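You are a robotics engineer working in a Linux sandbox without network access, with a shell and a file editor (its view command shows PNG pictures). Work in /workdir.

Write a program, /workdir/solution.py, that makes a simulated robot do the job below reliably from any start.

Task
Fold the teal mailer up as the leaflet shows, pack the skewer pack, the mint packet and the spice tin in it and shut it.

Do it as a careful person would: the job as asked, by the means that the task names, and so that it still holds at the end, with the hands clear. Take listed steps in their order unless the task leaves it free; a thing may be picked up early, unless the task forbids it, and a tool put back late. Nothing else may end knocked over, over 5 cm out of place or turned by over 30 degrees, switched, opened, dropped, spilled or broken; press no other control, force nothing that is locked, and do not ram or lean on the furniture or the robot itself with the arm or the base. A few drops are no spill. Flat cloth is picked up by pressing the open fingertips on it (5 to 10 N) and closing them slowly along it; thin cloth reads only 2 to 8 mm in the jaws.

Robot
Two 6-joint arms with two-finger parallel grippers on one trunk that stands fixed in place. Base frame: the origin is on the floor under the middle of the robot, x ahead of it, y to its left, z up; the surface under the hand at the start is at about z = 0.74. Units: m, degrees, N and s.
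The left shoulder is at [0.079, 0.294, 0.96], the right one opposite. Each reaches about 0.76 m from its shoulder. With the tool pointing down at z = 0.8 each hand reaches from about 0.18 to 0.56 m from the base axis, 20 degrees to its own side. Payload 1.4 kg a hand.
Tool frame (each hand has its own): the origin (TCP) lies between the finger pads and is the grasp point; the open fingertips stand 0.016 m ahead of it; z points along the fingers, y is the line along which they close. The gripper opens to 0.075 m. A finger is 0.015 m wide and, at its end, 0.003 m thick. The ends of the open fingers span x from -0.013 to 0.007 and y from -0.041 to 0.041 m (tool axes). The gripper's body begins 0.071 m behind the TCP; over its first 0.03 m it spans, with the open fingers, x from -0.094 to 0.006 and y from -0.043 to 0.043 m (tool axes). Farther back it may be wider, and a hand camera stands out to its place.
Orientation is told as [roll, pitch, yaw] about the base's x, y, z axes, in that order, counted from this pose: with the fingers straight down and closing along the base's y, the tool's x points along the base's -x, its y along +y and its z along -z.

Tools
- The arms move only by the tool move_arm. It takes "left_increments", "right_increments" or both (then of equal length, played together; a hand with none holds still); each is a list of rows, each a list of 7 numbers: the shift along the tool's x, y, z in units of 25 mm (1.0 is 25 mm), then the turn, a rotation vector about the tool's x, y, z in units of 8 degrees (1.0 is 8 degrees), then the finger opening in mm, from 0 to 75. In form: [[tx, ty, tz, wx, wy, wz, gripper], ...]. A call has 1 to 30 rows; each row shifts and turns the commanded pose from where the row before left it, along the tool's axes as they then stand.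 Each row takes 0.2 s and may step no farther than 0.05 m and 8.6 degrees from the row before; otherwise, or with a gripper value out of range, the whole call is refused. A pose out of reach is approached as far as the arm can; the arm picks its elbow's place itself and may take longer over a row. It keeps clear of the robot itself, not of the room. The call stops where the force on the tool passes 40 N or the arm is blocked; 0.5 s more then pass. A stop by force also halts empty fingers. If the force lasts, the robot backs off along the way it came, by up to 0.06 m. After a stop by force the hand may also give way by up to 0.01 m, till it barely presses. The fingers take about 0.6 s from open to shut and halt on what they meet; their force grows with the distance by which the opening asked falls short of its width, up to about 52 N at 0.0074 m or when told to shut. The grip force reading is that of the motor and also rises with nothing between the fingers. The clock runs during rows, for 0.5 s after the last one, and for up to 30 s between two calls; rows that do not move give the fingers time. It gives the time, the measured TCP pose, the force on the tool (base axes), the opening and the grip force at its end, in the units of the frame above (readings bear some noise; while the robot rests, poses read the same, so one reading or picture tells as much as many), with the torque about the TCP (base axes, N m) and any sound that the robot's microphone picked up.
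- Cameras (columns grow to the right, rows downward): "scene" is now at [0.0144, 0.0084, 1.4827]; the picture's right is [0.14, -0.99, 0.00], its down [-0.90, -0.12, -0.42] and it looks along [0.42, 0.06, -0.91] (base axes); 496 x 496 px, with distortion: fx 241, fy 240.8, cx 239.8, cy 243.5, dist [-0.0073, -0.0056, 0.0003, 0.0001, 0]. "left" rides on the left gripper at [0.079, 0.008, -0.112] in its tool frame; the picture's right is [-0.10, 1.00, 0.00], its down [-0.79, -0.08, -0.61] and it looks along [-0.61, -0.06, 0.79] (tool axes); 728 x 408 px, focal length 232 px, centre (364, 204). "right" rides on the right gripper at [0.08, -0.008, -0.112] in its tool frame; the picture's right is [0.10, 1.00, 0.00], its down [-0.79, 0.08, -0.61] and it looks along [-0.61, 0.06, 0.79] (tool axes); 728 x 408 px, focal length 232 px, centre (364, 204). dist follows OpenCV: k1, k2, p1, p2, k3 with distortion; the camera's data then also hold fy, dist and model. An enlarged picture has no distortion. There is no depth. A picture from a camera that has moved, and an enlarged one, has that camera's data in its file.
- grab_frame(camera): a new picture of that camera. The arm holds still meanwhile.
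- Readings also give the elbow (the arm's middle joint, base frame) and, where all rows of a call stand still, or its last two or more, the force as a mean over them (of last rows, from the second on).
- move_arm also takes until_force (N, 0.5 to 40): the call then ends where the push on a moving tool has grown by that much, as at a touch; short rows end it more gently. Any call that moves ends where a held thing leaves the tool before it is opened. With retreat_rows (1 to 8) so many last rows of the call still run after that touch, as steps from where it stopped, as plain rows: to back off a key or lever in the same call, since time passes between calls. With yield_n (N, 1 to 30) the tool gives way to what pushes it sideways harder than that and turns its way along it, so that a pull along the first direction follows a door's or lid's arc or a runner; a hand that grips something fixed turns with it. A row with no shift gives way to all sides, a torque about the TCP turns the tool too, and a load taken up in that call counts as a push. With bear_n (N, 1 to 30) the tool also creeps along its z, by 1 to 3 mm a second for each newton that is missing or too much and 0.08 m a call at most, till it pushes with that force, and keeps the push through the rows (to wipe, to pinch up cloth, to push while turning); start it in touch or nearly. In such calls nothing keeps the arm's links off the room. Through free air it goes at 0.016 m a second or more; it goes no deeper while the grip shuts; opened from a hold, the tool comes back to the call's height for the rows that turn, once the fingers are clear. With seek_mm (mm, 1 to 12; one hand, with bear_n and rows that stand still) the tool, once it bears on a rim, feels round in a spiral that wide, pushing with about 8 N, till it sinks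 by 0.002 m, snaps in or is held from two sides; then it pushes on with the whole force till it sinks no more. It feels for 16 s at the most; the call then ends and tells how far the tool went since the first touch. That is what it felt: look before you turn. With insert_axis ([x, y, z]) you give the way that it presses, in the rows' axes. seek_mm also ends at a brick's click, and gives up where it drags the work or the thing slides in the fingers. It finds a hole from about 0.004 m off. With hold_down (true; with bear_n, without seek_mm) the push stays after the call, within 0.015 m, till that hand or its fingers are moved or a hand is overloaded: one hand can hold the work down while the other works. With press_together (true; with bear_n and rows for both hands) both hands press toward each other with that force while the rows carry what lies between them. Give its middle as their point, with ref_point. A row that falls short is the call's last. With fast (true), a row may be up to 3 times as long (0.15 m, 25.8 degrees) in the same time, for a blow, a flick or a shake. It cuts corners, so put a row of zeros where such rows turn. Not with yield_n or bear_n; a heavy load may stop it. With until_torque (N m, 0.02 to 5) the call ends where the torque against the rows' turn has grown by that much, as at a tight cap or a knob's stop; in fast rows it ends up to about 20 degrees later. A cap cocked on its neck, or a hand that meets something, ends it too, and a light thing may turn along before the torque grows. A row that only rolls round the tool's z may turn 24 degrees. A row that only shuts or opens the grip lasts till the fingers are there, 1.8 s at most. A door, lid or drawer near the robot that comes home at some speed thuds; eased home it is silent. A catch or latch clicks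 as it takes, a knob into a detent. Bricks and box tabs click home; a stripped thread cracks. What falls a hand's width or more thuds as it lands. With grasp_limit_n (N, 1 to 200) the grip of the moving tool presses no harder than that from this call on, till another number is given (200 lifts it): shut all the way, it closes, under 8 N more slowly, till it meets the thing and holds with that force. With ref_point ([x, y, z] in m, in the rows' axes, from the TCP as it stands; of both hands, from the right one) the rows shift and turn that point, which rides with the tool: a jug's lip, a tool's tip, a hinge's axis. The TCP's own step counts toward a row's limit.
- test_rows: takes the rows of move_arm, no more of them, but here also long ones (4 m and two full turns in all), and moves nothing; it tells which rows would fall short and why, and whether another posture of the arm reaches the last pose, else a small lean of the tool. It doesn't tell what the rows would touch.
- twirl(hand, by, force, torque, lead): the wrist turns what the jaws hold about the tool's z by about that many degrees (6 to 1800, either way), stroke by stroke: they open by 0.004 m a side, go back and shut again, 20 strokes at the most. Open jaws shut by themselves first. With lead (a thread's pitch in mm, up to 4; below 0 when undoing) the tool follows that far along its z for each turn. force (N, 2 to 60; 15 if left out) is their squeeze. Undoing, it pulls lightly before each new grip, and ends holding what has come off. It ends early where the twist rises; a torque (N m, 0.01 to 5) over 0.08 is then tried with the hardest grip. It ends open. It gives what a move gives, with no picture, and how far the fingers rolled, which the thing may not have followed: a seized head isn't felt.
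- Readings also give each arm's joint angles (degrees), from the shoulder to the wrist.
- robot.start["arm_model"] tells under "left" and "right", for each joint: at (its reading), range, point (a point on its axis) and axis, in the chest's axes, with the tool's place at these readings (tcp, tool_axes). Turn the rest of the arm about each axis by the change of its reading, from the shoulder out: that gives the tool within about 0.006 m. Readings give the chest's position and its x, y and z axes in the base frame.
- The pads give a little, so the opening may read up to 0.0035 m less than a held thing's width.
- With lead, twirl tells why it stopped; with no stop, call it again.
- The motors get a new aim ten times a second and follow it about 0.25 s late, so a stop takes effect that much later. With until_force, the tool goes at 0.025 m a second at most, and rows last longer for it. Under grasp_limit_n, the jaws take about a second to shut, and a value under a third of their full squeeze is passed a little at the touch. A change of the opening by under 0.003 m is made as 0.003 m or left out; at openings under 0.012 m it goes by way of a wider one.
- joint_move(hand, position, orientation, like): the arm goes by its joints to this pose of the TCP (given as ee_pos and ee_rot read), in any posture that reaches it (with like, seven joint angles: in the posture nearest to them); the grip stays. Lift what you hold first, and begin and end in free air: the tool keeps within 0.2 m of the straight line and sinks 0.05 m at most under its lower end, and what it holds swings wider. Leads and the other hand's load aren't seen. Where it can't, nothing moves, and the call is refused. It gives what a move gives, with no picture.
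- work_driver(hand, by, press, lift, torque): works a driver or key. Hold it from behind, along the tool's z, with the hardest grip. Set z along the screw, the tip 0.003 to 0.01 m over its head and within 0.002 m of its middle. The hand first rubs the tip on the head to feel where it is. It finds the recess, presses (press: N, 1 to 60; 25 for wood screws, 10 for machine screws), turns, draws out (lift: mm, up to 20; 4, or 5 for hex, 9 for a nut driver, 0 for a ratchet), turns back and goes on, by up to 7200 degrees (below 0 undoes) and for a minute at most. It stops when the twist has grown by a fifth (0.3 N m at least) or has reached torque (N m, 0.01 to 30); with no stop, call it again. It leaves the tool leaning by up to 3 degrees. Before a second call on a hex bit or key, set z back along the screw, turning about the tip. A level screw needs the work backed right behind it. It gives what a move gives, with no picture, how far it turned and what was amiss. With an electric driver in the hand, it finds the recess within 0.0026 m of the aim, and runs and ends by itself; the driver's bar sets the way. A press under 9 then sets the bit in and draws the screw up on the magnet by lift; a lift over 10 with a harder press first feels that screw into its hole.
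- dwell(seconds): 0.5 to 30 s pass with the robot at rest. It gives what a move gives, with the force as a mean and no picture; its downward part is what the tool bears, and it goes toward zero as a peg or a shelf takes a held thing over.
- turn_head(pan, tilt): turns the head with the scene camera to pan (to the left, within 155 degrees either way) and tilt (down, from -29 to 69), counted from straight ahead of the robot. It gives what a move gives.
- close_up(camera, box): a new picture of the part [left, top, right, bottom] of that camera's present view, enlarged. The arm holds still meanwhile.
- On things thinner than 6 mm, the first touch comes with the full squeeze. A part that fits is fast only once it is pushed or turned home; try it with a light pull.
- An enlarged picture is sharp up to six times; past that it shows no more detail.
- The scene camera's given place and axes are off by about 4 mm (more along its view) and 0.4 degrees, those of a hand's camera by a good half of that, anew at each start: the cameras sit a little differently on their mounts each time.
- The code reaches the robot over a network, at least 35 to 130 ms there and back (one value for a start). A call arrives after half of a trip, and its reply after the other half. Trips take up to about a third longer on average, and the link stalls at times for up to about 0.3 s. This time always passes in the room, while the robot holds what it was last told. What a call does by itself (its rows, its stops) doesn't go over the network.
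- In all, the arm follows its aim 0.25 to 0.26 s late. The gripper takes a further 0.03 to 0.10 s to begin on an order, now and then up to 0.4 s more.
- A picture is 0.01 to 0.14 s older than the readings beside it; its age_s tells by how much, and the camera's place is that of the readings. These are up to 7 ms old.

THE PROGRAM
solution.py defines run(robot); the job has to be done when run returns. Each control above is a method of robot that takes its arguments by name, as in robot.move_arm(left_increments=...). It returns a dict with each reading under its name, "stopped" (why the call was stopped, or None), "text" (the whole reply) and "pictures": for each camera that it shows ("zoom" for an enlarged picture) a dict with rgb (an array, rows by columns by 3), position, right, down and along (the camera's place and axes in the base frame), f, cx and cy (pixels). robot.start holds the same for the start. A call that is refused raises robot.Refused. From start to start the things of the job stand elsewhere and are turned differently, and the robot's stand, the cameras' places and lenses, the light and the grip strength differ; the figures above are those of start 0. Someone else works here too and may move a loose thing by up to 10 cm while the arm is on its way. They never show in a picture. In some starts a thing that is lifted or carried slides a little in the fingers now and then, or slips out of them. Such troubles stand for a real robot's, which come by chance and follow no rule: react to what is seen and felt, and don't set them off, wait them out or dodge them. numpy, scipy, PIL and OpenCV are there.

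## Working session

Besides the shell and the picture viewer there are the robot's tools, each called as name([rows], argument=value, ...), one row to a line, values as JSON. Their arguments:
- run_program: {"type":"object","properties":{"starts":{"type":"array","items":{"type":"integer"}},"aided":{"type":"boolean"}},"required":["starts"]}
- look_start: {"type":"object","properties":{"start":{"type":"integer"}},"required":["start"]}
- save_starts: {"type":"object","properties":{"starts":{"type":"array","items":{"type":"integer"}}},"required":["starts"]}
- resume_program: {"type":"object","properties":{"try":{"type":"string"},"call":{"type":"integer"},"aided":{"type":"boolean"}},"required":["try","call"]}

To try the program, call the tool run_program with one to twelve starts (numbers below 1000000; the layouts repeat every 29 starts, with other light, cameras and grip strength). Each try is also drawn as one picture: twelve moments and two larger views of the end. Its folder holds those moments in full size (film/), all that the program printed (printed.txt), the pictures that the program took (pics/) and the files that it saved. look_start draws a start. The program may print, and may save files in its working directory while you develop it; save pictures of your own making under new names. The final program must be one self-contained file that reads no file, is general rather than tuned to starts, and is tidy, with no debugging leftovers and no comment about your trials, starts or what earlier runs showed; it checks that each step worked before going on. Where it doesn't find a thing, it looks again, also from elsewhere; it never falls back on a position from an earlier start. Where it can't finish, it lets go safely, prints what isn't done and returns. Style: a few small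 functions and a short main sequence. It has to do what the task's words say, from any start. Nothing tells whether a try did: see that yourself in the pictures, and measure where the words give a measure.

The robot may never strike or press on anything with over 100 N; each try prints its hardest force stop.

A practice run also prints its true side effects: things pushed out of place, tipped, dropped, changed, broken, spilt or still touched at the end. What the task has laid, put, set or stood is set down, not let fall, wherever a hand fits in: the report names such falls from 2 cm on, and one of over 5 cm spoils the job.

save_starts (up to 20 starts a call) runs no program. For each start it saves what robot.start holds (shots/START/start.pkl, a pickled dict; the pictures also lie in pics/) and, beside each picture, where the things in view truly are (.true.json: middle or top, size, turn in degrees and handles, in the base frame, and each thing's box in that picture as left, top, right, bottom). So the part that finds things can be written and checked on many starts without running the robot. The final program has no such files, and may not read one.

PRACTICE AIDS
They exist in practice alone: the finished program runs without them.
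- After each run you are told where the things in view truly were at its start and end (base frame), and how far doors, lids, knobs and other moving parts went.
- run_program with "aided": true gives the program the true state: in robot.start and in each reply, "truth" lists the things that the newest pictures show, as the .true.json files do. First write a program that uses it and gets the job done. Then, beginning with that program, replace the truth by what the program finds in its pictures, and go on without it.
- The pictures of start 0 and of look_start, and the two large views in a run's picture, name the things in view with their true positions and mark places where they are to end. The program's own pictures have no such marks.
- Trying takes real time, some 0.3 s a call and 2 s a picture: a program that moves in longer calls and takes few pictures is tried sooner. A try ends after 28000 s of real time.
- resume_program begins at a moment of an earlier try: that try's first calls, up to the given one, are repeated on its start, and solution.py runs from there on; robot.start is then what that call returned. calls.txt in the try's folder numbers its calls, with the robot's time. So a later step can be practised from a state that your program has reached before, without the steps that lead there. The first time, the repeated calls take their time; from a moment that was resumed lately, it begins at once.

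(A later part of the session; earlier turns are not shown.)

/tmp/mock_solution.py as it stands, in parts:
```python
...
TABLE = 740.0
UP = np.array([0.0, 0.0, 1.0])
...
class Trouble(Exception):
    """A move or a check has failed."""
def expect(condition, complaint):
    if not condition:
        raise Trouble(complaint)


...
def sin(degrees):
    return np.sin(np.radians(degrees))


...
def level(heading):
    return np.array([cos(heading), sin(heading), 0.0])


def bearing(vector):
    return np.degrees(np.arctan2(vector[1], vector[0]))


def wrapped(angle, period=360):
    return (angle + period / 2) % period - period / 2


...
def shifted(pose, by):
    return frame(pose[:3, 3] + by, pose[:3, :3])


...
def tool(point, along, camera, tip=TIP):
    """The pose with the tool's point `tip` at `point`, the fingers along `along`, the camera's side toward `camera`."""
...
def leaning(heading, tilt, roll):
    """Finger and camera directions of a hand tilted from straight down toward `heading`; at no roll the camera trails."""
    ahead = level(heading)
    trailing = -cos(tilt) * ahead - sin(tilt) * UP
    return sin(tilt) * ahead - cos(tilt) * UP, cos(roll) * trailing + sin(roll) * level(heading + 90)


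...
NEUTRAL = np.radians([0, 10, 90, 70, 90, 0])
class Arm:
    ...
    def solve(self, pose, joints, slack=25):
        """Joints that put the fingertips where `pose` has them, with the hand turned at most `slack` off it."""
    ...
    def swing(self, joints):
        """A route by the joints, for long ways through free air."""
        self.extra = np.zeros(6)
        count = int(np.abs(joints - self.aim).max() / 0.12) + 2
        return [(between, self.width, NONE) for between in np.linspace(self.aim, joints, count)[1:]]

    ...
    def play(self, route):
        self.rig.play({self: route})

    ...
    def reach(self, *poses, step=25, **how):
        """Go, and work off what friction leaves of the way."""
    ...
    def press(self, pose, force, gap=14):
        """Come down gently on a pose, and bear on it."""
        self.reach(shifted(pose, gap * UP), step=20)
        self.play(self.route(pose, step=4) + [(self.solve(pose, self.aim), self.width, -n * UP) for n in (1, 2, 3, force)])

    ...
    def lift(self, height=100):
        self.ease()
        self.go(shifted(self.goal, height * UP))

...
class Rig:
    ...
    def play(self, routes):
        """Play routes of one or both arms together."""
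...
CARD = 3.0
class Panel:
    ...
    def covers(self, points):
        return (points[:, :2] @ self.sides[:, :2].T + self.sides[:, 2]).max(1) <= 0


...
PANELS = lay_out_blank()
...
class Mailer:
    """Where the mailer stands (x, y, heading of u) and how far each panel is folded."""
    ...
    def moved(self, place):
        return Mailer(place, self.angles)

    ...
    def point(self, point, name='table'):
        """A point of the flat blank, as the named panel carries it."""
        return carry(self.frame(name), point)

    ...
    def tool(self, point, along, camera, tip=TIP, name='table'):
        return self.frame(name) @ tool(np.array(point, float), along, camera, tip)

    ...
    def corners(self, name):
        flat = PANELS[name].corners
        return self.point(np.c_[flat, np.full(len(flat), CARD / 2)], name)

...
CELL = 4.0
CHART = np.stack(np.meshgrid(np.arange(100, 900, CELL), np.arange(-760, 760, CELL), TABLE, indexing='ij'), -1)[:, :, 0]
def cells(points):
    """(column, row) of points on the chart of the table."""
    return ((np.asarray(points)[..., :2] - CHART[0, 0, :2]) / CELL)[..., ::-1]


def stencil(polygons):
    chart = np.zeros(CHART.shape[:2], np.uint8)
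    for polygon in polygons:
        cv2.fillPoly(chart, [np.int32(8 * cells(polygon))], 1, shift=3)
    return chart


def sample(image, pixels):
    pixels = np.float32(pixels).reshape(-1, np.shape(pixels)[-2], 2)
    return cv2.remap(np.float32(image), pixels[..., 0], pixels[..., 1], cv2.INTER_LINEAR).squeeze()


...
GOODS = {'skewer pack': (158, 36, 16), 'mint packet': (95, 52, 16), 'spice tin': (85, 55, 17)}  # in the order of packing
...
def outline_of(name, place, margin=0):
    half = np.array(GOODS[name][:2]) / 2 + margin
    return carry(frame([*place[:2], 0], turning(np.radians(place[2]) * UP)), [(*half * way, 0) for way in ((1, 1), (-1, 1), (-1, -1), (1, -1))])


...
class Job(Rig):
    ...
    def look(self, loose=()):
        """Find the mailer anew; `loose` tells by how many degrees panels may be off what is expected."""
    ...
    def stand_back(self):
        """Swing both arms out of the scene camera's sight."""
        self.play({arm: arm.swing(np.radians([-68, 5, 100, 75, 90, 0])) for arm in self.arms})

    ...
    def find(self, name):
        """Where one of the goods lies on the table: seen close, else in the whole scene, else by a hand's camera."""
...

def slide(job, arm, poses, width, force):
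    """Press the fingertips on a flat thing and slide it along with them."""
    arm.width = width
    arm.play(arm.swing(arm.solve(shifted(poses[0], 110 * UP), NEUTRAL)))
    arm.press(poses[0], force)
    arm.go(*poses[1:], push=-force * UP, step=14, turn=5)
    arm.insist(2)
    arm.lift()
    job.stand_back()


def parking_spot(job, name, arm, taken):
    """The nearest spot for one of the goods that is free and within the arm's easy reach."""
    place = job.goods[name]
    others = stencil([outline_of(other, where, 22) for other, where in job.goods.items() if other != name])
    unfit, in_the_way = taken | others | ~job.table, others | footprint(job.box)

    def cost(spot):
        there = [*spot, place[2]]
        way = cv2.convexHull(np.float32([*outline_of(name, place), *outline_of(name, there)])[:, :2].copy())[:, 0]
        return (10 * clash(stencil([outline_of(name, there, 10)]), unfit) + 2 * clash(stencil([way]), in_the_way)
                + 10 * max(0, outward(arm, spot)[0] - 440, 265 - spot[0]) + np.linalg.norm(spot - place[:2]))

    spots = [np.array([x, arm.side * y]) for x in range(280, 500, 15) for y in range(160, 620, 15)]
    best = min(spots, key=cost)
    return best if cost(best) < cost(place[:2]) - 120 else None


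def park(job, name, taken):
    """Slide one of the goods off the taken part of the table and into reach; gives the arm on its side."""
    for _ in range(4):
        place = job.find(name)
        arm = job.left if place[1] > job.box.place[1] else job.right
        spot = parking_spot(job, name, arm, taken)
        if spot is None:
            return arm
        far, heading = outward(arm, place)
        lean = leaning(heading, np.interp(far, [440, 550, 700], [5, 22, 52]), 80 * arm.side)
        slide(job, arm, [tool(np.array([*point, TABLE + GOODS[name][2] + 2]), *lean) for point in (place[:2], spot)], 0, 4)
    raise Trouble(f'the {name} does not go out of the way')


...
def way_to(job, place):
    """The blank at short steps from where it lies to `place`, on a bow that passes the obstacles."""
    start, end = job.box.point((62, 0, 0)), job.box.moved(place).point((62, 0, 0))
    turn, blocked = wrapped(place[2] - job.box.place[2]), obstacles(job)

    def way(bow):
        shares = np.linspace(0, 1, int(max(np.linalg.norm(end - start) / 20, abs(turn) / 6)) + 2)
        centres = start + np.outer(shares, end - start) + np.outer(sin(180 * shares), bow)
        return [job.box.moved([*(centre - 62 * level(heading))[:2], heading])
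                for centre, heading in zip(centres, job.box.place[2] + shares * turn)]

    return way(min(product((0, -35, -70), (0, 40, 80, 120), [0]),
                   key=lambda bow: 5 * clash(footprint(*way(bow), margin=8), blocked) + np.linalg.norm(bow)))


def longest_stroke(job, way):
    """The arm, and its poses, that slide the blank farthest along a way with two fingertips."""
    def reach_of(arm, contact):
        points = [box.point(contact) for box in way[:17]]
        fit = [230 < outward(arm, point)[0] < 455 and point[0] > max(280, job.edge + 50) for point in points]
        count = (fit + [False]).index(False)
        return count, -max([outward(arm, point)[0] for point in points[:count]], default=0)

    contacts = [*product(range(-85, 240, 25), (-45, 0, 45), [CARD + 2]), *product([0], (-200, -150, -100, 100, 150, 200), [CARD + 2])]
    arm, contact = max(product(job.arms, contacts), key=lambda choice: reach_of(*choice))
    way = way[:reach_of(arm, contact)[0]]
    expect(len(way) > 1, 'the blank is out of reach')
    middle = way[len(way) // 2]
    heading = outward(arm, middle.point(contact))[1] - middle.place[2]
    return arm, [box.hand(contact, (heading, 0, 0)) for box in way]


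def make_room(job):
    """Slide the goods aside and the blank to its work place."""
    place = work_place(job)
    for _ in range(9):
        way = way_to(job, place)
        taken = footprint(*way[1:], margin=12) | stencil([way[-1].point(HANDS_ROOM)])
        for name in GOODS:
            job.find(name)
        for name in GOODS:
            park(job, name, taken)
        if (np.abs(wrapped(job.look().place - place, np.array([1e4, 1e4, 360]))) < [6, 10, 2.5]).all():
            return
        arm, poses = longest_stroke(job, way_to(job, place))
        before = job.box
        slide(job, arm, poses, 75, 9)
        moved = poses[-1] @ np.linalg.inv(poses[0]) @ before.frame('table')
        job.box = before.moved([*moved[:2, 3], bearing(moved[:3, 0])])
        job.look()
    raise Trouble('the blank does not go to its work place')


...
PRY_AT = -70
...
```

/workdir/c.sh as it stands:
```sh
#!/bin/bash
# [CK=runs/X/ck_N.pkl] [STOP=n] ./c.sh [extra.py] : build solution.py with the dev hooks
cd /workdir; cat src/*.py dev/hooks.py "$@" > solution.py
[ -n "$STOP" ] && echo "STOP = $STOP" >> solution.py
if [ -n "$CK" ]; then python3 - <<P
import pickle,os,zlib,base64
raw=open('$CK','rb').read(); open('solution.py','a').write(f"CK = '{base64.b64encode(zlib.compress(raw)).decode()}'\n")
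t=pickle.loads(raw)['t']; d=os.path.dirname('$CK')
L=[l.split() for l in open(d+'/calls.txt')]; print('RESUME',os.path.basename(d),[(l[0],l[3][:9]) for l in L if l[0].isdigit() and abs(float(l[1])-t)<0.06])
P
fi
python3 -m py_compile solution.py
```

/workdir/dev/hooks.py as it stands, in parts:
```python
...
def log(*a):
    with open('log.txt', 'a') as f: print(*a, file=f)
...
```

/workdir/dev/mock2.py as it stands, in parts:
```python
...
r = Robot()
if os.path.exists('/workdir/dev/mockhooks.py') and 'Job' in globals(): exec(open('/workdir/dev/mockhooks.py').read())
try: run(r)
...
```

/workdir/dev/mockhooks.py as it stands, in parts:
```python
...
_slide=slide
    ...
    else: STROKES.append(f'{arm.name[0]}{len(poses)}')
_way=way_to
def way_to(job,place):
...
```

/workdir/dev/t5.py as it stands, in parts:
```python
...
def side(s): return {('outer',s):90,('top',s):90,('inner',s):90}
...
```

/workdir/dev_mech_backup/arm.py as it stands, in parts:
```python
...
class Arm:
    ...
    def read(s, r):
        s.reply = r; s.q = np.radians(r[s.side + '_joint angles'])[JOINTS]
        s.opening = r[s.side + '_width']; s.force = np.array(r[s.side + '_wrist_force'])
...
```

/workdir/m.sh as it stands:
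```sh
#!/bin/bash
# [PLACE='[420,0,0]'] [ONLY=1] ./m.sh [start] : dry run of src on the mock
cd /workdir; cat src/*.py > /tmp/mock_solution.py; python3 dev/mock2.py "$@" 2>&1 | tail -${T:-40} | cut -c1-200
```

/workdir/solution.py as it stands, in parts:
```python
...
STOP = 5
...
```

```bash
cd /workdir && cat > src/6_prepare.py <<'E'


# ---------------------------------------------------------------- making room

HANDS_ROOM = [(-130, -330, 0), (-130, 330, 0), (80, 330, 0), (80, -330, 0)]


def footprint(*boxes, margin=0):
    shape = stencil([box.corners(name) for box in boxes for name in PANELS])
    return cv2.dilate(shape, np.ones((1 + 2 * int(margin / CELL),) * 2))


def clash(a, b):
    return np.count_nonzero(a & b)


def outward(arm, points):
    """How far from the arm's shoulder points lie, and in which direction."""
    way = np.asarray(points)[..., :2] - arm.pivots[0, :2]
    return np.linalg.norm(way, axis=-1), bearing(way.T).T


def slide(job, tracks, force=7):
    """Press fingertips on a flat thing and slide it along with them; `tracks` gives each arm's points."""
    poses, routes = {}, {}
    for arm, track in tracks.items():
        far, heading = outward(arm, track)
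        tilt = np.interp(far.max(), [440, 550, 700], [5, 22, 52])
        poses[arm] = [tool(point, *leaning(heading.mean(), tilt, 80 * arm.side * (tilt > 25))) for point in track]
        arm.width = 0
    job.play({arm: arm.swing(arm.solve(shifted(poses[arm][0], 110 * UP), NEUTRAL)) for arm in tracks})
    for arm, track in tracks.items():
        arm.press(poses[arm][0], force)
        joints, routes[arm] = arm.aim, []
        for pose, ahead in zip(poses[arm], np.gradient(track, axis=0)):
            joints = arm.solve(pose, joints)
            routes[arm].append((joints, 0, force * (0.55 * ahead / (np.linalg.norm(ahead) + 0.5) - UP)))
    job.play(routes)
    for arm in tracks:
        arm.lift()
    job.stand_back()


def parking_spot(job, name, arm, taken):
    """The nearest spot for one of the goods that is free and within the arm's easy reach."""
    place = job.goods[name]
    others = stencil([outline_of(other, where, 22) for other, where in job.goods.items() if other != name])
    unfit, in_the_way = taken | others | ~job.table, others | footprint(job.box)

    def cost(spot):
        there = [*spot, place[2]]
        way = cv2.convexHull(np.float32([*outline_of(name, place), *outline_of(name, there)])[:, :2].copy())[:, 0]
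        return (10 * clash(stencil([outline_of(name, there, 10)]), unfit) + 2 * clash(stencil([way]), in_the_way)
                + 10 * max(0, outward(arm, spot)[0] - 440, 265 - spot[0]) + np.linalg.norm(spot - place[:2]))

    spots = [np.array([x, arm.side * y]) for x in range(280, 500, 15) for y in range(160, 620, 15)]
    best = min(spots, key=cost)
    return best if cost(best) < cost(place[:2]) - 120 else None


def park(job, name, taken):
    """Slide one of the goods off the taken part of the table and into reach; gives the arm on its side."""
    for _ in range(4):
        place = job.find(name)
        arm = job.left if place[1] > job.box.place[1] else job.right
        spot = parking_spot(job, name, arm, taken)
        if spot is None:
            return arm
        ends = [(*point, TABLE + GOODS[name][2] - 1) for point in (place[:2], spot)]
        slide(job, {arm: np.linspace(*ends, int(np.linalg.norm(spot - place[:2]) / 14) + 2)})
    raise Trouble(f'the {name} does not go out of the way')


def obstacles(job):
    return (~job.table & (CHART[..., 0] > job.edge + 60)) | (CHART[..., 0] < 110)


def hindrance(job, place, margin):
    """How badly the blank lies there for folding: near obstacles, or with its front edge just at the table's."""
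    box = Mailer(place)
    inside = box.point((-131.5, PRY_AT, 0))[0] - job.edge
    return 10 * clash(footprint(box, margin=margin), obstacles(job)) + 300 * (-6 - margin < inside < 14 + margin)


def work_place(job):
    """Where the blank is to lie, with its lid away from the robot."""
    return np.array(min(product(range(390, 456, 5), range(0, 131, 15), (0, 5, 10)),
                        key=lambda place: hindrance(job, place, 12) + 3 * abs(place[0] - 425) + place[1] + 6 * place[2]))


def way_to(job, place):
    """The blank at short steps from where it lies to `place`, on a bow that passes the obstacles."""
    start, end = job.box.point((62, 0, 0)), job.box.moved(place).point((62, 0, 0))
    turn, blocked = wrapped(place[2] - job.box.place[2]), obstacles(job)

    def way(bow):
        shares = np.linspace(0, 1, int(max(np.linalg.norm(end - start) / 14, abs(turn) / 4)) + 2)
        centres = start + np.outer(shares, end - start) + np.outer(sin(180 * shares), bow)
        return [job.box.moved([*(centre - 62 * level(heading))[:2], heading])
                for centre, heading in zip(centres, job.box.place[2] + shares * turn)]

    return way(min(product((0, -35, -70), (0, 40, 80, 120), [0]),
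                   key=lambda bow: 5 * clash(footprint(*way(bow), margin=8), blocked) + np.linalg.norm(bow)))


def longest_stroke(job, way):
    """Tracks of two fingertips, far apart, that slide the blank as far as they can along a way."""
    contacts = np.array([*product(range(-115, 310, 20), range(-230, 231, 20), [CARD - 1])])
    on_card = [np.any([panel.covers(contacts + 14 * level(heading)) for panel in PANELS.values()], 0) for heading in range(10, 360, 45)]
    contacts = contacts[np.all(on_card, 0)]
    tracks = np.array([box.point(contacts) for box in way])
    room = CELL * sample(cv2.distanceTransform(np.uint8(~obstacles(job)), cv2.DIST_L2, 3), cells(tracks))
    far = np.array([outward(arm, tracks)[0] for arm in job.arms])
    fit = (230 < far) & (far < 540) & (tracks[..., 0] > max(270, job.edge + 30)) & (room > 60)
    apart = np.linalg.norm(contacts[:, None] - contacts, axis=2)
    fit = fit[0, :, :, None] & fit[1, :, None] & (tracks[:, :, None, 1] - tracks[:, None, :, 1] > 190) & (apart > 280)
    fit = np.logical_and.accumulate(fit)
    strain = (fit * np.maximum(far[0, :, :, None], far[1, :, None])).max(0)
    pair = np.unravel_index(np.argmax(fit.sum(0) + (np.minimum(apart, 380) - np.maximum(strain, 430)) / 300), apart.shape)
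    count = fit[:, pair[0], pair[1]].sum()
    expect(count > 1, 'the blank is out of reach')
    return {arm: tracks[:count, contact] for arm, contact in zip(job.arms, pair)}


def make_room(job):
    """Slide the goods aside and the blank to its work place."""
    place = work_place(job)
    for _ in range(12):
        way = way_to(job, place)
        taken = footprint(*way[1:], margin=12) | stencil([way[-1].point(HANDS_ROOM)])
        for name in GOODS:
            job.find(name)
        for name in GOODS:
            park(job, name, taken)
        now = job.look().place
        if (np.abs(now - place) < [10, 15, 4]).all() and hindrance(job, now, 4) <= hindrance(job, place, 12):
            return
        way = way_to(job, place)
        tracks = longest_stroke(job, way)
        slide(job, tracks)
        job.box = way[len(tracks[job.left]) - 1]
        job.look()
    raise Trouble('the blank does not go to its work place')
E
python3 - <<'E'
import re
s=open('/workdir/dev/mockhooks.py').read()
a=s.index('def slide(job'); b=s.index('_way=way_to')
s=s[:a]+'''def slide(job,tracks):
    _slide(job,tracks); P=list(tracks.values())
    if len(P)==1:
        k=min(job.goods,key=lambda k:np.linalg.norm(job.goods[k][:2]-P[0][0,:2])); job.goods[k]=job.goods[k]+[*(P[0][-1]-P[0][0])[:2],0]; STROKES.append(f'{k[:4]}>{job.goods[k][:2].round()}')
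    else: STROKES.append(f's{len(P[0])}/{np.linalg.norm(P[0][0]-P[1][0]):.0f}/{max(outward(a,t)[0].max() for a,t in tracks.items()):.0f}')
'''+s[b:]
open('/workdir/dev/mockhooks.py','w').write(s)
E
cat > mk.sh <<'E'
#!/bin/bash
cd /workdir; cat src/*.py > /tmp/mock_solution.py
seq 0 28 | xargs -P2 -I{} sh -c 'ONLY=1 NOHIT=1 OMP_NUM_THREADS=1 python3 dev/mock2.py {} > /tmp/mk_{}.txt 2>&1'
for i in $(seq 0 28); do grep -v "^The mailer\|^mock ok" /tmp/mk_$i.txt | cut -c1-190 | tail -6; done
E
chmod +x mk.sh; ./mk.sh
```

```text
0 edge 204 at [425.   0.   0.] skew>[ 310. -370.] mint>[385. 415.] spic>[280. 385.] s3/380/362
1 edge 288 at [400.   0.   0.] skew>[ 475. -370.] mint>[460. 490.] spic>[490. 385.] s11/385/464
2 edge 196 at [425. 120.   5.] spic>[280. 505.] s7/380/397
3 edge 272 at [425.   0.   5.] skew>[ 475. -415.] spic>[445. 505.] s17/342/452
4 edge 192 at [415.   0.   0.] CLASH5 skew>[ 490. -415.] mint>[280. 565.] CLASH5 s13/380/400
5 edge 216 at [425.   0.   0.] mint>[415. 400.] spic>[280. 355.] s4/380/378
6 edge 200 at [390. 120.  10.] CLASH2614 mint>[340. 490.] mint>[280. 490.] spic>[445. 505.] CLASH2614 s20/300/471 CLASH1585 spic>[400. 520.] CLASH1585 s21/374/538 CLASH1433 spic>[460. 475.] 
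slide TRUNK CMD 8 left at 864,869
7 edge 200 at [425. 105.   0.] skew>[ 490. -310.] mint>[445. 505.] spic>[280. 490.] s7/381/383
8 edge 276 at [425. 120.  10.] CLASH703 mint>[325. 490.] spic>[430. 490.] CLASH703 s20/291/518 CLASH8 spic>[490. 490.] CLASH8 s15/369/526 CLASH8
9 edge 192 at [425.   0.   0.] skew>[ 280. -355.] mint>[490. 385.] s11/368/452
10 edge 272 at [430.   0.   0.] skew>[ 475. -430.] mint>[475. 445.] spic>[340. 400.] s2/380/367
11 edge 216 at [425. 105.  10.] skew>[ 355. -280.] spic>[445. 505.] s7/380/409
12 edge 196 at [390.   0.   5.] skew>[ 340. -400.] mint>[430. 400.] spic>[280. 460.] s13/460/362
13 edge 204 at [425.  15.   0.] mint>[340. 415.] spic>[475. 415.] s11/380/375
14 edge 332 at [425.   0.   0.] skew>[ 430. -370.] mint>[400. 505.] spic>[415. 610.] s18/341/538 mint>[400. 490.] s16/331/533
15 edge 204 at [425.   0.   0.] skew>[ 475. -430.] mint>[460. 400.] s9/382/399
16 edge 260 at [425.  -0.   0.] skew>[ 490. -385.] spic>[490. 400.] s26/303/501 s10/379/396
slide TRUNK CMD 12 left at 864,869
17 edge 196 at [425.   0.   5.] skew>[ 295. -400.] spic>[280. 385.] s13/388/423
18 edge 200 at [425.   0.   0.] skew>[ 445. -415.] mint>[475. 430.] s29/340/540 s10/379/396
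slide TRUNK CMD -10 right at 864,869
slide TRUNK CMD 9 left at 871
19 edge 192 at [425.  60.   0.] mint>[280. 445.] s9/382/392
20 edge 212 at [425.   0.   0.] skew>[ 370. -430.] mint>[295. 460.] s25/306/525 s8/380/429
21 edge 228 at [425.  15.   0.] skew>[ 370. -415.] mint>[475. 400.] s9/380/357
22 edge 284 at [435.  -0.   5.] mint>[475. 445.] spic>[355. 445.] s23/322/528 s17/322/490
23 edge 216 at [405. 120.   0.] skew>[ 475. -295.] mint>[445. 550.] s9/388/534 s16/385/536 mint>[445. 505.]
24 edge 324 at [425.   0.   0.] skew>[ 460. -460.] mint>[475. 475.] spic>[385. 400.] s23/316/538 s18/295/529
25 edge 284 at [395.   0.  -0.] skew>[ 445. -430.] mint>[445. 535.] s23/303/533 s16/368/484
26 edge 192 at [425.   0.   0.] skew>[ 475. -430.] s9/380/363
27 edge 228 at [425. 105.   0.] skew>[ 295. -295.] mint>[490. 505.] s5/379/428
28 edge 272 at [430.   0.   0.] mint>[415. 565.] s5/380/367
```

```bash
cd /workdir && sed -i 's/tracks\[..., 0\] > max(270, job.edge + 30)/tracks[..., 0] > max(295, job.edge + 30)/' src/6_prepare.py && ./mk.sh | grep -v "^[0-9]* edge"; grep -h "edge" /tmp/mk_{6,16,18,22,24}.txt | cut -c1-250; STOP=5 ./c.sh
```

```text
slide TRUNK CMD 12 left at 864,869
slide TRUNK CMD 7 left at 869,871
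TROUBLE the blank is out of reach
Not done: make room, report
6 edge 200 at [390. 120.  10.] CLASH2614 mint>[340. 490.] mint>[280. 490.] spic>[445. 505.] CLASH2614 s16/288/434 CLASH1662 spic>[400. 520.] CLASH1662 s21/321/504 CLASH1426 spic>[430. 490.] CLASH1426 s7/342/448 CLASH1424 spic>[460. 475.]
16 edge 260 at [425.  -0.   0.] skew>[ 490. -385.] spic>[490. 400.] s26/303/501 s10/379/396
18 edge 200 at [425.   0.   0.] skew>[ 445. -415.] mint>[475. 430.] s27/321/525 s12/361/400
22 edge 284 at [435.  -0.   5.] mint>[475. 445.] spic>[355. 445.] s23/322/528 s17/322/490
24 edge 324 at [425.   0.   0.] skew>[ 460. -460.] mint>[475. 475.] spic>[385. 400.] s23/316/538 s18/295/529
```

```bash
cd /workdir && grep -l "TROUBLE\|TRUNK" /tmp/mk_*.txt | xargs tail -n 5 | cut -c1-250
```

```text
==> /tmp/mk_16.txt <==
16 edge 260 at [425.  -0.   0.] skew>[ 490. -385.] spic>[490. 400.] s26/303/501 s10/379/396
The mailer is folded, packed and shut.
slide TRUNK CMD 12 left at 864,869
mock ok 84 s

==> /tmp/mk_18.txt <==
18 edge 200 at [425.   0.   0.] skew>[ 445. -415.] mint>[475. 430.] s27/321/525 s12/361/400
The mailer is folded, packed and shut.
slide TRUNK CMD 7 left at 869,871
mock ok 94 s

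==> /tmp/mk_23.txt <==
TROUBLE the blank is out of reach
Not done: make room, report
mock ok 64 s
```

```bash
cd /workdir && sed -i 's/fit = (230 < far) & (far < 540)/fit = (230 < far) \& (far < 600)/; s/(np.minimum(apart, 380) - np.maximum(strain, 430)) \/ 300)/np.minimum(apart, 380) \/ 100 - np.maximum(strain - 440, 0) ** 2 \/ 2000)/' src/6_prepare.py && ./mk.sh | cut -c1-200 | sed 's/skew>\[[^]]*\]//g; s/mint>\[[^]]*\]//g; s/spic>\[[^]]*\]//g'
```

```text
0 edge 204 at [425.   0.   0.]    s3/380/362
1 edge 288 at [400.   0.   0.]    s11/365/455
2 edge 196 at [425. 120.   5.]  s7/381/397
3 edge 272 at [425.   0.   5.]   s17/342/452
4 edge 192 at [415.   0.   0.] CLASH5   CLASH5 s13/380/400
5 edge 216 at [425.   0.   0.]   s4/380/378
6 edge 200 at [390. 120.  10.] CLASH2614    CLASH2614 s16/288/434 CLASH1662  CLASH1662 s21/321/504 CLASH1426  
7 edge 200 at [425. 105.   0.]    s7/382/383
8 edge 276 at [425. 120.  10.] CLASH703   CLASH703 s20/291/518 CLASH8  CLASH8 s15/345/517 CLASH8
9 edge 192 at [425.   0.   0.]   s11/368/452
10 edge 272 at [430.   0.   0.]    s2/380/367
11 edge 216 at [425. 105.  10.]   s7/380/409
12 edge 196 at [390.   0.   5.]    s13/380/382
13 edge 204 at [425.  15.   0.]   s11/380/394
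14 edge 332 at [425.   0.   0.]    s25/310/565  s9/369/450
15 edge 204 at [425.   0.   0.]   s9/385/418
16 edge 260 at [425.  -0.   0.]   s26/303/501 s10/385/437
slide TRUNK CMD 12 left at 864,869
17 edge 196 at [425.   0.   5.]   s13/369/450
18 edge 200 at [425.   0.   0.]   s27/321/525 s12/361/400
slide TRUNK CMD 7 left at 869,871
19 edge 192 at [425.  60.   0.]  s9/385/418
20 edge 212 at [425.  -0.   0.]   s23/301/505 s10/379/396
21 edge 228 at [425.  15.   0.]   s9/381/360
22 edge 284 at [435.  -0.   5.]   s22/316/514 s18/288/473
23 edge 216 at [405. 120.   0.]   s24/328/573 
slide FOREARM CMD 29  at 864
slide arms 16 l1-l3 at 864
slide ARMS CMD 7 l1-l3 at 864
24 edge 324 at [425.  -6.   4.]    s23/291/528 s17/284/491
25 edge 284 at [395.   0.   0.]   s24/303/542 s15/342/456
26 edge 192 at [425.   0.   0.]  s9/380/363
27 edge 228 at [425. 105.   0.]   s5/379/428
28 edge 272 at [430.   0.   0.]  s5/380/367
```

```bash
cd /workdir && cat dev/geo2.py | head -60; sed -n 864p /tmp/mock_solution.py; sed -i "s/else: STROKES.append(f's{len(P\[0\])}/else: os.environ.get('V') and print([t[[0,-1],:2].round().tolist() for t in P]); STROKES.append(f's{len(P[0])}/" dev/mockhooks.py; V=1 ONLY=1 NOHIT=1 ./m.sh 23
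```

```text
"""offline surface points of arm and hand"""
from scipy.spatial import cKDTree
def _boxpts(lo, hi, n=12):
    g = [np.linspace(a, b, max(2, int(abs(b - a) / n) + 2)) for a, b in zip(lo, hi)]
    P = np.stack(np.meshgrid(*g, indexing='ij'), -1).reshape(-1, 3)
    return P[((P == lo) | (P == hi)).any(1)]
def _cyl(a, b, r, n=12):
    a, b = np.array(a, float), np.array(b, float); d = (b - a) / np.linalg.norm(b - a); e = np.cross(d, [.3, .5, .8]); e /= np.linalg.norm(e); f = np.cross(d, e)
    t = np.linspace(0, 1, int(np.linalg.norm(b - a) / n) + 2); w = np.linspace(0, 2 * np.pi, max(5, int(6.3 * r / n)), endpoint=False)
    ring = np.outer(np.cos(w), e) + np.outer(np.sin(w), f)
    return np.vstack([a + (b - a) * k + r * ring for k in t] + [a + r / 2 * ring, b + r / 2 * ring])
_Z = np.arange(16, -56, -3.); _X = np.interp(-_Z, [-16, 0, 20, 32, 44], [-6, -22, -43, -58, -94]); _Y = np.interp(-_Z, [-16, 0, 20, 42, 55], [3, 7, 14, 25, 27])
FINGER = np.array([(x, y, z) for z, x0, y0 in zip(_Z, _X, _Y) for x in np.linspace(x0, 6, max(3, int((6 - x0) / 7))) for y in (0, y0)])
BODY = np.vstack([_boxpts([-94, -45, -85], [6, 45, -56]), _cyl([-44, 0, -85], [-44, 0, -196], 29), _boxpts([-92, -15, -105], [-72, 15, -85])])
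def hand_pts(w, sign=1):
    cam = np.vstack([_cyl([-15, 0, -125], [80, 8 * sign, -125], 6), _boxpts([78, 8 * sign - 13, -133], [104, 8 * sign + 13, -106])])
    return {'finger': np.vstack([FINGER + [0, w / 2, 0], FINGER * [1, -1, 1] - [0, w / 2, 0]]) , 'body': BODY, 'cam': cam}
LINKS = {1: _cyl([80, 0, 960], [80, 0, 1224], 42, 20), 2: np.vstack([_cyl([80, 0, 1224], [20, 0, 1280], 38, 20), _cyl([20, 0, 1280], [20, 0, 1469], 32, 15), _cyl([20, -35, 1469], [20, 35, 1469], 32)]),
         3: np.vstack([_cyl([20, 0, 1469], [-45, 0, 1500], 25), _cyl([-19, 0, 1543], [-80, 0, 1543], 30)])}
def arm_pts(ch, q, w):
    out = {}; sign = ch.side; T = ch.forward(q)[0]
    if not hasattr(ch, 'inv0'): ch.inv0 = np.linalg.inv(ch.forward(np.zeros(6))[0])
    for k, P in hand_pts(w, sign).items(): out[k] = P @ T[:3, :3].T + T[:3, 3]
    for j, P in LINKS.items():
        D = ch.forward(np.r_[q[:j + 1], np.zeros(5 - j)])[0] @ ch.inv0
        out[f'l{j}'] = (P + [0, 300 * sign, 0]) @ D[:3, :3].T + D[:3, 3]
    return out
def gap(A, B):
    ka = np.concatenate([[k] * len(v) for k, v in A.items()]); kb = np.concatenate([[k] * len(v) for k, v in B.items()])
    d, i = cKDTree(np.vstack(list(A.values()))).query(np.vstack(list(B.values())), distance_upper_bound=150); j = d.argmin()
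    return (d[j], ka[i[j]], kb[j]) if np.isfinite(d[j]) else (150, '', '')
def forearm(A, B): return min(gap({'l2': A['l2']}, B)[0], gap({'l2': B['l2']}, A)[0])
        arm.press(poses[arm][0], force)
[[[620.0, 386.0], [310.0, 250.0]], [[356.0, 190.0], [510.0, -10.0]]]
23 edge 216 at [405. 120.   0.] skew>[ 475. -295.] mint>[445. 550.] s24/328/573 mint>[445. 505.]
The mailer is folded, packed and shut.
slide FOREARM CMD 29  at 864
slide arms 16 l1-l3 at 864
slide ARMS CMD 7 l1-l3 at 864
mock ok 83 s
```

```bash
cd /workdir && python3 - <<'E'
s=open('src/6_prepare.py').read()
s=s.replace("""    far = np.array([outward(arm, tracks)[0] for arm in job.arms])
    fit = (230 < far) & (far < 600) &""","""    far, heading = np.swapaxes([outward(arm, tracks) for arm in job.arms], 0, 1)
    fit = (230 < far) & (far < 600) & (np.abs(heading) < 53) &""")
open('src/6_prepare.py','w').write(s)
E
./mk.sh | cut -c1-200 | sed 's/skew>\[[^]]*\]//g; s/mint>\[[^]]*\]//g; s/spic>\[[^]]*\]//g' | grep -v "^[0-9]* edge [0-9]* at \[[^]]*\] *s[0-9/]* *$"; grep edge /tmp/mk_23.txt
```

```text
4 edge 192 at [415.   0.   0.] CLASH5   CLASH5 s13/380/400
6 edge 200 at [390. 120.  10.] CLASH2614    CLASH2614 s13/305/391 CLASH1711  CLASH1711 s11/398/469 CLASH1481 CLASH1481 s7/381/
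8 edge 276 at [425. 120.  10.] CLASH703   CLASH703 s20/291/518 CLASH8  CLASH8 s15/379/562 CLASH8
14 edge 332 at [425.   0.   0.]    s25/286/587  s9/369/450
slide FOREARM CMD 36  at 864
16 edge 260 at [425.  -0.   0.]   s26/303/501 s10/385/437
slide TRUNK CMD 12 left at 864,869
18 edge 200 at [425.   0.   0.]   s25/283/515 s14/342/420
20 edge 212 at [425.  -0.   0.]   s23/301/505 s10/379/396
22 edge 284 at [435.  -0.   5.]   s22/316/514 s18/288/473
23 edge 216 at [405. 120.   0.]   s19/388/597  s7/380/394
24 edge 324 at [425.  -6.   4.]    s23/291/528 s17/284/491
25 edge 284 at [395.   0.   0.]   s24/303/542 s15/342/456
23 edge 216 at [405. 120.   0.] skew>[ 475. -295.] mint>[445. 550.] s19/388/597 mint>[445. 520.] s7/380/394
```

```bash
cd /workdir && sed -i 's/np.abs(heading) < 53/np.abs(heading) < 50/' src/6_prepare.py && for n in 14 23; do ONLY=1 NOHIT=1 ./m.sh $n; done; STOP=5 ./c.sh; cat > l.sh <<'E'
#!/bin/bash
# ./l.sh runs/X [all] : short log
if [ -n "$2" ]; then grep -v "stand_back\|wait:" $1/log.txt | cut -c1-${W:-200}; else grep "STEP\|LOOK\|TROUBLE\|STOP\|ERRORS\|FOUND\|click" $1/log.txt | cut -c1-${W:-200}; fi
E
chmod +x l.sh
```

```text
14 edge 332 at [425.   0.   0.] skew>[ 430. -370.] mint>[400. 505.] spic>[415. 610.] s14/408/537 mint>[400. 490.] s20/288/515
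The mailer is folded, packed and shut.
mock ok 124 s
23 edge 216 at [405. 120.   0.] skew>[ 475. -295.] mint>[445. 550.] s9/340/549 s16/394/597 mint>[445. 505.]
The mailer is folded, packed and shut.
mock ok 105 s
```

run_program(starts=[0,6,14,24], aided=true)

```text
start 0: the program ran to its end; ended at 127 s after 103 calls; force stops 0; side effects: none; picture: runs/068_start0/film.png
truly, at the start (base frame, m): teal mailer middle [0.424, 0.016, 0.741], turned -90.0 degrees; skewer pack middle [0.3, -0.295, 0.748], turned -112.0 degrees; teal mailer inside top [0.428, 0.016, 0.743], turned -90.0 degrees; mint packet middle [0.284, 0.262, 0.748], turned -157.0 degrees; spice tin middle [0.228, 0.411, 0.748], turned -64.0 degrees; teal mailer left front ear middle [0.329, 0.144, 0.741], turned to -0.0 degrees (shut 90.0, open 0.0); teal mailer front wall middle [0.327, 0.017, 0.741], turned to 0.0 degrees (shut 90.0, open 0.0); teal mailer right front ear middle [0.327, -0.111, 0.741], turned to -0.0 degrees (shut 90.0, open 0.0); teal mailer left wall top middle [0.425, 0.194, 0.741], turned to 0.0 degrees (shut 90.0, open 0.0); teal mailer left inner wall middle [0.425, 0.232, 0.741], turned to 0.0 degrees (shut 90.0, open 0.0); teal mailer left outer wall middle [0.425, 0.155, 0.741], turned to 0.0 degrees (shut 90.0, open 0.0); teal mailer right outer wall middle [0.423, -0.123, 0.741], turned to 0.0 degrees (shut 90.0, open 0.0); teal mailer right wall top middle [0.423, -0.162, 0.741], turned to 0.0 degrees (shut 90.0, open 0.0); teal mailer left back ear middle [0.52, 0.143, 0.741], turned to 0.0 degrees (shut 90.0, open 0.0); teal mailer right inner wall middle [0.422, -0.2, 0.741], turned to 0.0 degrees (shut 90.0, open 0.0); teal mailer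 right back ear middle [0.519, -0.112, 0.741], turned to 0.0 degrees (shut 90.0, open 0.0)
truly, at the end (base frame, m): teal mailer middle [0.424, 0.016, 0.741], turned -90.0 degrees; skewer pack middle [0.309, -0.362, 0.748], turned -112.0 degrees; teal mailer inside top [0.428, 0.016, 0.743], turned -90.0 degrees; mint packet middle [0.208, 0.235, 0.748], turned -158.0 degrees; spice tin middle [0.228, 0.411, 0.748], turned -64.0 degrees; linen caddy middle [0.405, 0.785, 0.76], turned -90.0 degrees
truly, parts that move: teal mailer left front ear turns from 90 (shut) to 0 (open) degrees: -0 at the start, -0 to -0 on the way, -0 at the end; teal mailer front wall turns from 90 (shut) to 0 (open) degrees: 0 at the start, 0 to 0 on the way, 0 at the end; teal mailer right front ear turns from 90 (shut) to 0 (open) degrees: -0 at the start, -0 to -0 on the way, -0 at the end; teal mailer left wall top turns from 90 (shut) to 0 (open) degrees: 0 at the start, 0 to 0 on the way, 0 at the end; teal mailer left inner wall turns from 90 (shut) to 0 (open) degrees: 0 at the start, 0 to 0 on the way, 0 at the end; teal mailer left outer wall turns from 90 (shut) to 0 (open) degrees: 0 at the start, 0 to 0 on the way, 0 at the end; teal mailer right outer wall turns from 90 (shut) to 0 (open) degrees: 0 at the start, 0 to 0 on the way, 0 at the end; teal mailer right wall top turns from 90 (shut) to 0 (open) degrees: 0 at the start, 0 to 0 on the way, 0 at the end
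the mint packet is not to be found
Not done: make room, fold the front wall, fold the back wall, fold the left ears, fold the right ears, square the walls up, lock the left wall, lock the right wall, pack the skewer pack, pack the mint packet, pack the spice tin, fold the tuck flap, fold the left wing, fold the right wing, shut the lid

start 6: the program ran to its end; ended at 133 s after 113 calls; force stops 1, the hardest at 40 N; side effects: none; picture: runs/068_start6/film.png
truly, at the start (base frame, m): teal mailer middle [0.46, -0.041, 0.741], turned 80.0 degrees; skewer pack middle [0.382, -0.5, 0.748], turned -1.0 degrees; teal mailer inside top [0.456, -0.041, 0.743], turned 80.0 degrees; mint packet middle [0.421, 0.279, 0.748], turned -42.0 degrees; spice tin middle [0.278, 0.358, 0.748], turned 36.0 degrees; teal mailer left back ear middle [0.343, -0.149, 0.741], turned to 0.0 degrees (shut 90.0, open 0.0); teal mailer right back ear middle [0.389, 0.102, 0.741], turned to 0.0 degrees (shut 90.0, open 0.0); teal mailer left outer wall middle [0.435, -0.178, 0.741], turned to 0.0 degrees (shut 90.0, open 0.0); teal mailer left wall top middle [0.428, -0.216, 0.741], turned to 0.0 degrees (shut 90.0, open 0.0); teal mailer right lid wing middle [0.292, 0.11, 0.741], turned to 0.0 degrees (shut 90.0, open 0.0); teal mailer left inner wall middle [0.421, -0.254, 0.741], turned to 0.0 degrees (shut 90.0, open 0.0); teal mailer left lid wing middle [0.249, -0.123, 0.741], turned to 0.0 degrees (shut 90.0, open 0.0); teal mailer back wall middle [0.365, -0.024, 0.741], turned to -0.0 degrees (shut 90.0, open 0.0); teal mailer right wall top middle [0.492, 0.134, 0.741], turned to 0.0 degrees (shut 90.0, open 0.0); teal mailer right inner wall middle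 [0.499, 0.171, 0.741], turned to 0.0 degrees (shut 90.0, open 0.0); teal mailer right outer wall middle [0.485, 0.095, 0.741], turned to 0.0 degrees (shut 90.0, open 0.0)
truly, at the end (base frame, m): teal mailer middle [0.452, -0.052, 0.741], turned 54.0 degrees; skewer pack middle [0.382, -0.5, 0.748], turned -1.0 degrees; teal mailer inside top [0.449, -0.05, 0.743], turned 54.0 degrees; mint packet middle [0.474, 0.435, 0.748], turned -41.0 degrees; spice tin middle [0.278, 0.446, 0.748], turned 37.0 degrees; teal mailer left inner wall middle [0.324, -0.227, 0.742], turned to -0.0 degrees (shut 90.0, open 0.0)
truly, parts that move: teal mailer left back ear turns from 90 (shut) to 0 (open) degrees: 0 at the start, 0 to 0 on the way, -0 at the end; teal mailer right back ear turns from 90 (shut) to 0 (open) degrees: 0 at the start, 0 to 0.1 on the way, 0.1 at the end; teal mailer left outer wall turns from 90 (shut) to 0 (open) degrees: 0 at the start, 0 to 0 on the way, 0 at the end; teal mailer left wall top turns from 90 (shut) to 0 (open) degrees: 0 at the start, 0 to 0.2 on the way, 0.2 at the end; teal mailer right lid wing turns from 90 (shut) to 0 (open) degrees: 0 at the start, -0.1 to 0.2 on the way, 0.2 at the end; teal mailer left inner wall turns from 90 (shut) to 0 (open) degrees: 0 at the start, 0 to 0 on the way, -0 at the end; teal mailer left lid wing turns from 90 (shut) to 0 (open) degrees: 0 at the start, 0 to 0.1 on the way, 0.1 at the end; teal mailer back wall turns from 90 (shut) to 0 (open) degrees: -0 at the start, -0 to -0 on the way, 0 at the end
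the arm stopped: stopped in row 13 (left hand): the force on the tool passed its limit at 40 N (the readings are from after the stop); the commanded pose is now the measured one
Not done: make room, fold the front wall, fold the back wall, fold the left ears, fold the right ears, square the walls up, lock the left wall, lock the right wall, pack the skewer pack, pack the mint packet, pack the spice tin, fold the tuck flap, fold the left wing, fold the right wing, shut the lid

start 14: the program ran to its end; ended at 337 s after 248 calls; force stops 0; side effects: none; picture: runs/068_start14/film.png
truly, at the start (base frame, m): teal mailer middle [0.544, 0.289, 0.741], turned 144.0 degrees; skewer pack middle [0.434, -0.202, 0.748], turned 96.0 degrees; teal mailer inside top [0.541, 0.286, 0.743], turned 144.0 degrees; mint packet middle [0.662, 0.565, 0.748], turned 73.0 degrees; spice tin middle [0.466, 0.577, 0.748], turned -54.0 degrees; teal mailer tuck flap middle [0.375, 0.06, 0.741], turned to -0.0 degrees (shut 90.0, open 0.0); teal mailer right lid wing middle [0.334, 0.204, 0.741], turned to 0.0 degrees (shut 90.0, open 0.0); teal mailer lid middle [0.43, 0.134, 0.741], turned to -0.0 degrees (shut 90.0, open 0.0); teal mailer right back ear middle [0.384, 0.288, 0.741], turned to 0.0 degrees (shut 90.0, open 0.0); teal mailer right inner wall middle [0.37, 0.417, 0.741], turned to 0.0 degrees (shut 90.0, open 0.0); teal mailer right wall top middle [0.401, 0.395, 0.741], turned to 0.0 degrees (shut 90.0, open 0.0); teal mailer left lid wing middle [0.525, 0.064, 0.741], turned to 0.0 degrees (shut 90.0, open 0.0); teal mailer right outer wall middle [0.432, 0.372, 0.741], turned to 0.0 degrees (shut 90.0, open 0.0); teal mailer back wall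 middle [0.486, 0.211, 0.741], turned to -0.0 degrees (shut 90.0, open 0.0); teal mailer right front ear middle [0.498, 0.442, 0.741], turned to -0.0 degrees (shut 90.0, open 0.0); teal mailer left back ear middle [0.59, 0.136, 0.741], turned to 0.0 degrees (shut 90.0, open 0.0)
truly, at the end (base frame, m): teal mailer middle [0.434, 0.012, 0.742], turned -93.0 degrees; skewer pack middle [0.502, -0.386, 0.748], turned 95.0 degrees; teal mailer inside top [0.438, 0.012, 0.743], turned -93.0 degrees; mint packet middle [0.495, 0.43, 0.748], turned 73.0 degrees; spice tin middle [0.42, 0.552, 0.748], turned -53.0 degrees
truly, parts that move: teal mailer tuck flap turns from 90 (shut) to 0 (open) degrees: -0 at the start, -0 to 0.3 on the way, 0.2 at the end; teal mailer right lid wing turns from 90 (shut) to 0 (open) degrees: 0 at the start, 0 to 0.1 on the way, 0.1 at the end; teal mailer lid turns from 90 (shut) to 0 (open) degrees: -0 at the start, -0 to 0.1 on the way, 0 at the end; teal mailer right back ear turns from 90 (shut) to 0 (open) degrees: 0 at the start, 0 to 0.2 on the way, 0.2 at the end; teal mailer right inner wall turns from 90 (shut) to 0 (open) degrees: 0 at the start, 0 to 0.1 on the way, 0 at the end; teal mailer right wall top turns from 90 (shut) to 0 (open) degrees: 0 at the start, -0.1 to 0 on the way, -0 at the end; teal mailer left lid wing turns from 90 (shut) to 0 (open) degrees: 0 at the start, 0 to 0.3 on the way, 0.3 at the end; teal mailer right outer wall turns from 90 (shut) to 0 (open) degrees: 0 at the start, 0 to 0.1 on the way, 0.1 at the end
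the arm stopped: stopped in row 2 (left hand): the arm was blocked (hand on something outside); the commanded pose is now the measured one
Not done: fold the front wall, fold the back wall, fold the left ears, fold the right ears, square the walls up, lock the left wall, lock the right wall, pack the skewer pack, pack the mint packet, pack the spice tin, fold the tuck flap, fold the left wing, fold the right wing, shut the lid

start 24: the program ran to its end; ended at 341 s after 249 calls; force stops 0; side effects: none; picture: runs/068_start24/film.png
truly, at the start (base frame, m): teal mailer middle [0.553, -0.102, 0.741], turned 64.0 degrees; skewer pack middle [0.492, -0.446, 0.748], turned 2.0 degrees; teal mailer inside top [0.55, -0.1, 0.743], turned 64.0 degrees; mint packet middle [0.609, 0.277, 0.748], turned 82.0 degrees; spice tin middle [0.461, 0.35, 0.748], turned -156.0 degrees; teal mailer tuck flap middle [0.297, 0.021, 0.741], turned to -0.0 degrees (shut 90.0, open 0.0); teal mailer right lid wing middle [0.431, 0.089, 0.741], turned to 0.0 degrees (shut 90.0, open 0.0); teal mailer lid middle [0.38, -0.019, 0.741], turned to -0.0 degrees (shut 90.0, open 0.0); teal mailer right back ear middle [0.522, 0.055, 0.741], turned to 0.0 degrees (shut 90.0, open 0.0); teal mailer back wall middle [0.466, -0.06, 0.741], turned to -0.0 degrees (shut 90.0, open 0.0); teal mailer left lid wing middle [0.328, -0.125, 0.741], turned to 0.0 degrees (shut 90.0, open 0.0); teal mailer left inner wall middle [0.46, -0.297, 0.741], turned to 0.0 degrees (shut 90.0, open 0.0); teal mailer left back ear middle [0.412, -0.175, 0.741], turned to 0.0 degrees (shut 90.0, open 0.0); teal mailer right outer wall middle [0.614, 0.024, 0.741], turned to 0.0 degrees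 (shut 90.0, open 0.0); teal mailer right wall top middle [0.63, 0.059, 0.741], turned to 0.0 degrees (shut 90.0, open 0.0); teal mailer right inner wall middle [0.647, 0.093, 0.741], turned to 0.0 degrees (shut 90.0, open 0.0)
truly, at the end (base frame, m): teal mailer middle [0.45, 0.102, 0.764], turned -74.0 degrees; skewer pack middle [0.468, -0.44, 0.748], turned 2.0 degrees; teal mailer inside top [0.454, 0.103, 0.763], turned -74.0 degrees; mint packet middle [0.498, 0.476, 0.748], turned 83.0 degrees; spice tin middle [0.385, 0.492, 0.748], turned -156.0 degrees; teal mailer left inner wall middle [0.391, 0.31, 0.763], turned to 0.2 degrees (shut 90.0, open 0.0); teal mailer left front ear middle [0.334, 0.202, 0.806], turned to 0.2 degrees (shut 90.0, open 0.0); teal mailer left wall top middle [0.402, 0.273, 0.763], turned to -0.2 degrees (shut 90.0, open 0.0); teal mailer left outer wall middle [0.412, 0.236, 0.764], turned to 0.0 degrees (shut 90.0, open 0.0)
truly, parts that move: teal mailer tuck flap turns from 90 (shut) to 0 (open) degrees: -0 at the start, -0 to 0.2 on the way, 0.2 at the end; teal mailer right lid wing turns from 90 (shut) to 0 (open) degrees: 0 at the start, 0 to 0.4 on the way, 0.4 at the end; teal mailer lid turns from 90 (shut) to 0 (open) degrees: -0 at the start, -0 to 0.4 on the way, 0.3 at the end; teal mailer right back ear turns from 90 (shut) to 0 (open) degrees: 0 at the start, 0 to 0.3 on the way, 0.3 at the end; teal mailer back wall turns from 90 (shut) to 0 (open) degrees: -0 at the start, -0 to 46 on the way, 22.4 at the end; teal mailer left lid wing turns from 90 (shut) to 0 (open) degrees: 0 at the start, 0 to 0.3 on the way, 0.2 at the end; teal mailer left inner wall turns from 90 (shut) to 0 (open) degrees: 0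 at the start, 0 to 0.2 on the way, 0.2 at the end; teal mailer left back ear turns from 90 (shut) to 0 (open) degrees: 0 at the start, -0.1 to 0.3 on the way, 0.3 at the end
a pose is out of reach
Not done: fold the front wall, fold the back wall, fold the left ears, fold the right ears, square the walls up, lock the left wall, lock the right wall, pack the skewer pack, pack the mint packet, pack the spice tin, fold the tuck flap, fold the left wing, fold the right wing, shut the lid
```

```bash
cd /workdir; ./l.sh runs/068_start0 all | grep -v "calibrate_arms\|reach:" | tail -22; echo; ./l.sh runs/068_start6 all | grep -v "calibrate_arms\|reach:" | tail -22
```

```text
63 FOUND skewer pack [ 305.1 -295.5   68.2]
63 FOUND mint packet [291.1 259.5  22.9]
63 FOUND spice tin [235.3 406.6 115. ]
  71 slide:862<park:901 R p-123,-307,126 e-2,4,1 w0 F6,-1,0 |
  77 press:270<slide:864 R p-120,-312,13 e1,-1,-2 w0 F1,0,8 |
  78 slide:869<park:901 R p-111,-380,14 e5,-9,-1 w0 F-6,4,5 | skx=309 sky=-362
  80 ease:274<lift:277 R p-114,-374,15 e1,-3,0 w0 F-4,0,0 |
  81 lift:278<slide:871 R p-112,-372,119 e4,-2,4 w0 F0,0,-4 |
83 FOUND skewer pack [ 314.9 -362.1   67.4]
  86 slide:862<park:901 L p-140,243,127 e-1,-1,2 w0 F6,-2,1 |
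  94 press:270<slide:864 L p-138,242,11 e1,-2,-4 w0 F1,0,4 |
  98 slide:869<park:901 L p16,464,8 e19,18,-7 w0 F-8,-4,2 |
  99 ease:274<lift:277 L p-6,447,9 e-4,2,-6 w0 F-5,-2,-1 |
  100 lift:278<slide:871 L p4,450,114 e6,4,-1 w0 F1,0,-4 |
  106 views:781<find:786 L p-100,361,220 e1,-4,0 w0 F-6,-2,-4 |
  112 views:781<find:786 R p-94,-393,221 e2,3,1 w0 F-7,1,-4 |
  118 relax:360<retreat:1349 |
  119 relax:360<retreat:1349 |
  120 grip:286<retreat:1351 L p-289,531,217 e0,0,0 w20 F0,0,1 |
  122 retreat:1352 L p-290,527,317 e0,0,0 w20 F1,-2,-4 |
  124 grip:286<retreat:1351 R p-270,-552,218 e0,0,0 w20 F1,1,-1 |
  125 retreat:1352 R p-268,-548,322 e1,3,3 w20 F0,1,-4 |

  82 lift:278<slide:871 L p70,-469,112 e-5,-7,-3 w0 F0,-1,-3 |
85 FOUND mint packet [480.  439.1 139.3]
  87 slide:862<park:901 L p251,-357,129 e-1,1,3 w0 F7,2,0 |
  94 press:270<slide:864 L p250,-359,15 e-2,0,-1 w0 F1,1,11 |
  96 slide:869<park:901 L p268,-448,16 e-2,-7,0 w0 F-4,-6,10 | spy=445
  97 ease:274<lift:277 L p268,-447,17 e-2,-6,1 w0 F-2,-3,3 |
  98 lift:278<slide:871 L p263,-450,116 e-6,-8,1 w0 F0,-2,-3 |
100 FOUND spice tin [282.6 447.6  36.8]
100 LOOK make_room:966 [466.2 -37.8 169.7] d6,3,0  | 
  105 slide:862<make_room:971 L p186,-130,111 e1,0,-1 w0 F1,-1,4 R p45,124,113 e0,-6,1 w0 F-9,-3,-1 |
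  111 press:270<slide:864 L p185,-130,3 e0,0,1 w0 F-1,-1,13 |
  117 press:270<slide:864 R p48,130,2 e3,0,0 w0 F-1,-1,10 |
  120 slide:869<make_room:971 L p76,-189,1 e99,6,-1 w0 F3,-1,2 R p115,92,3 e-47,57,1 w0 F-2,4,-2 | x=454 y=-51 yaw=143  STOP stopped in row 13 (left hand): the force on the tool passed its limit at 40
  121 relax:360<slide:869 |
  122 relax:360<slide:869 |
TROUBLE the arm stopped: stopped in row 13 (left hand): the force on the tool passed its limit at 40 N (the readings are from after the stop); the commanded pose is now the measured one slide:869<make
  123 relax:360<retreat:1349 |
  123 relax:360<retreat:1349 |
  125 grip:286<retreat:1351 L p78,-183,2 e1,5,1 w20 F-1,-2,0 | y=-54
  126 retreat:1352 L p84,-188,99 e-2,4,-2 w20 F-1,-1,-4 |
  128 grip:286<retreat:1351 R p111,95,4 e-2,2,0 w20 F0,-1,0 | x=452 y=-52
  130 retreat:1352 R p113,96,103 e-5,0,0 w20 F0,-1,-4 |
```

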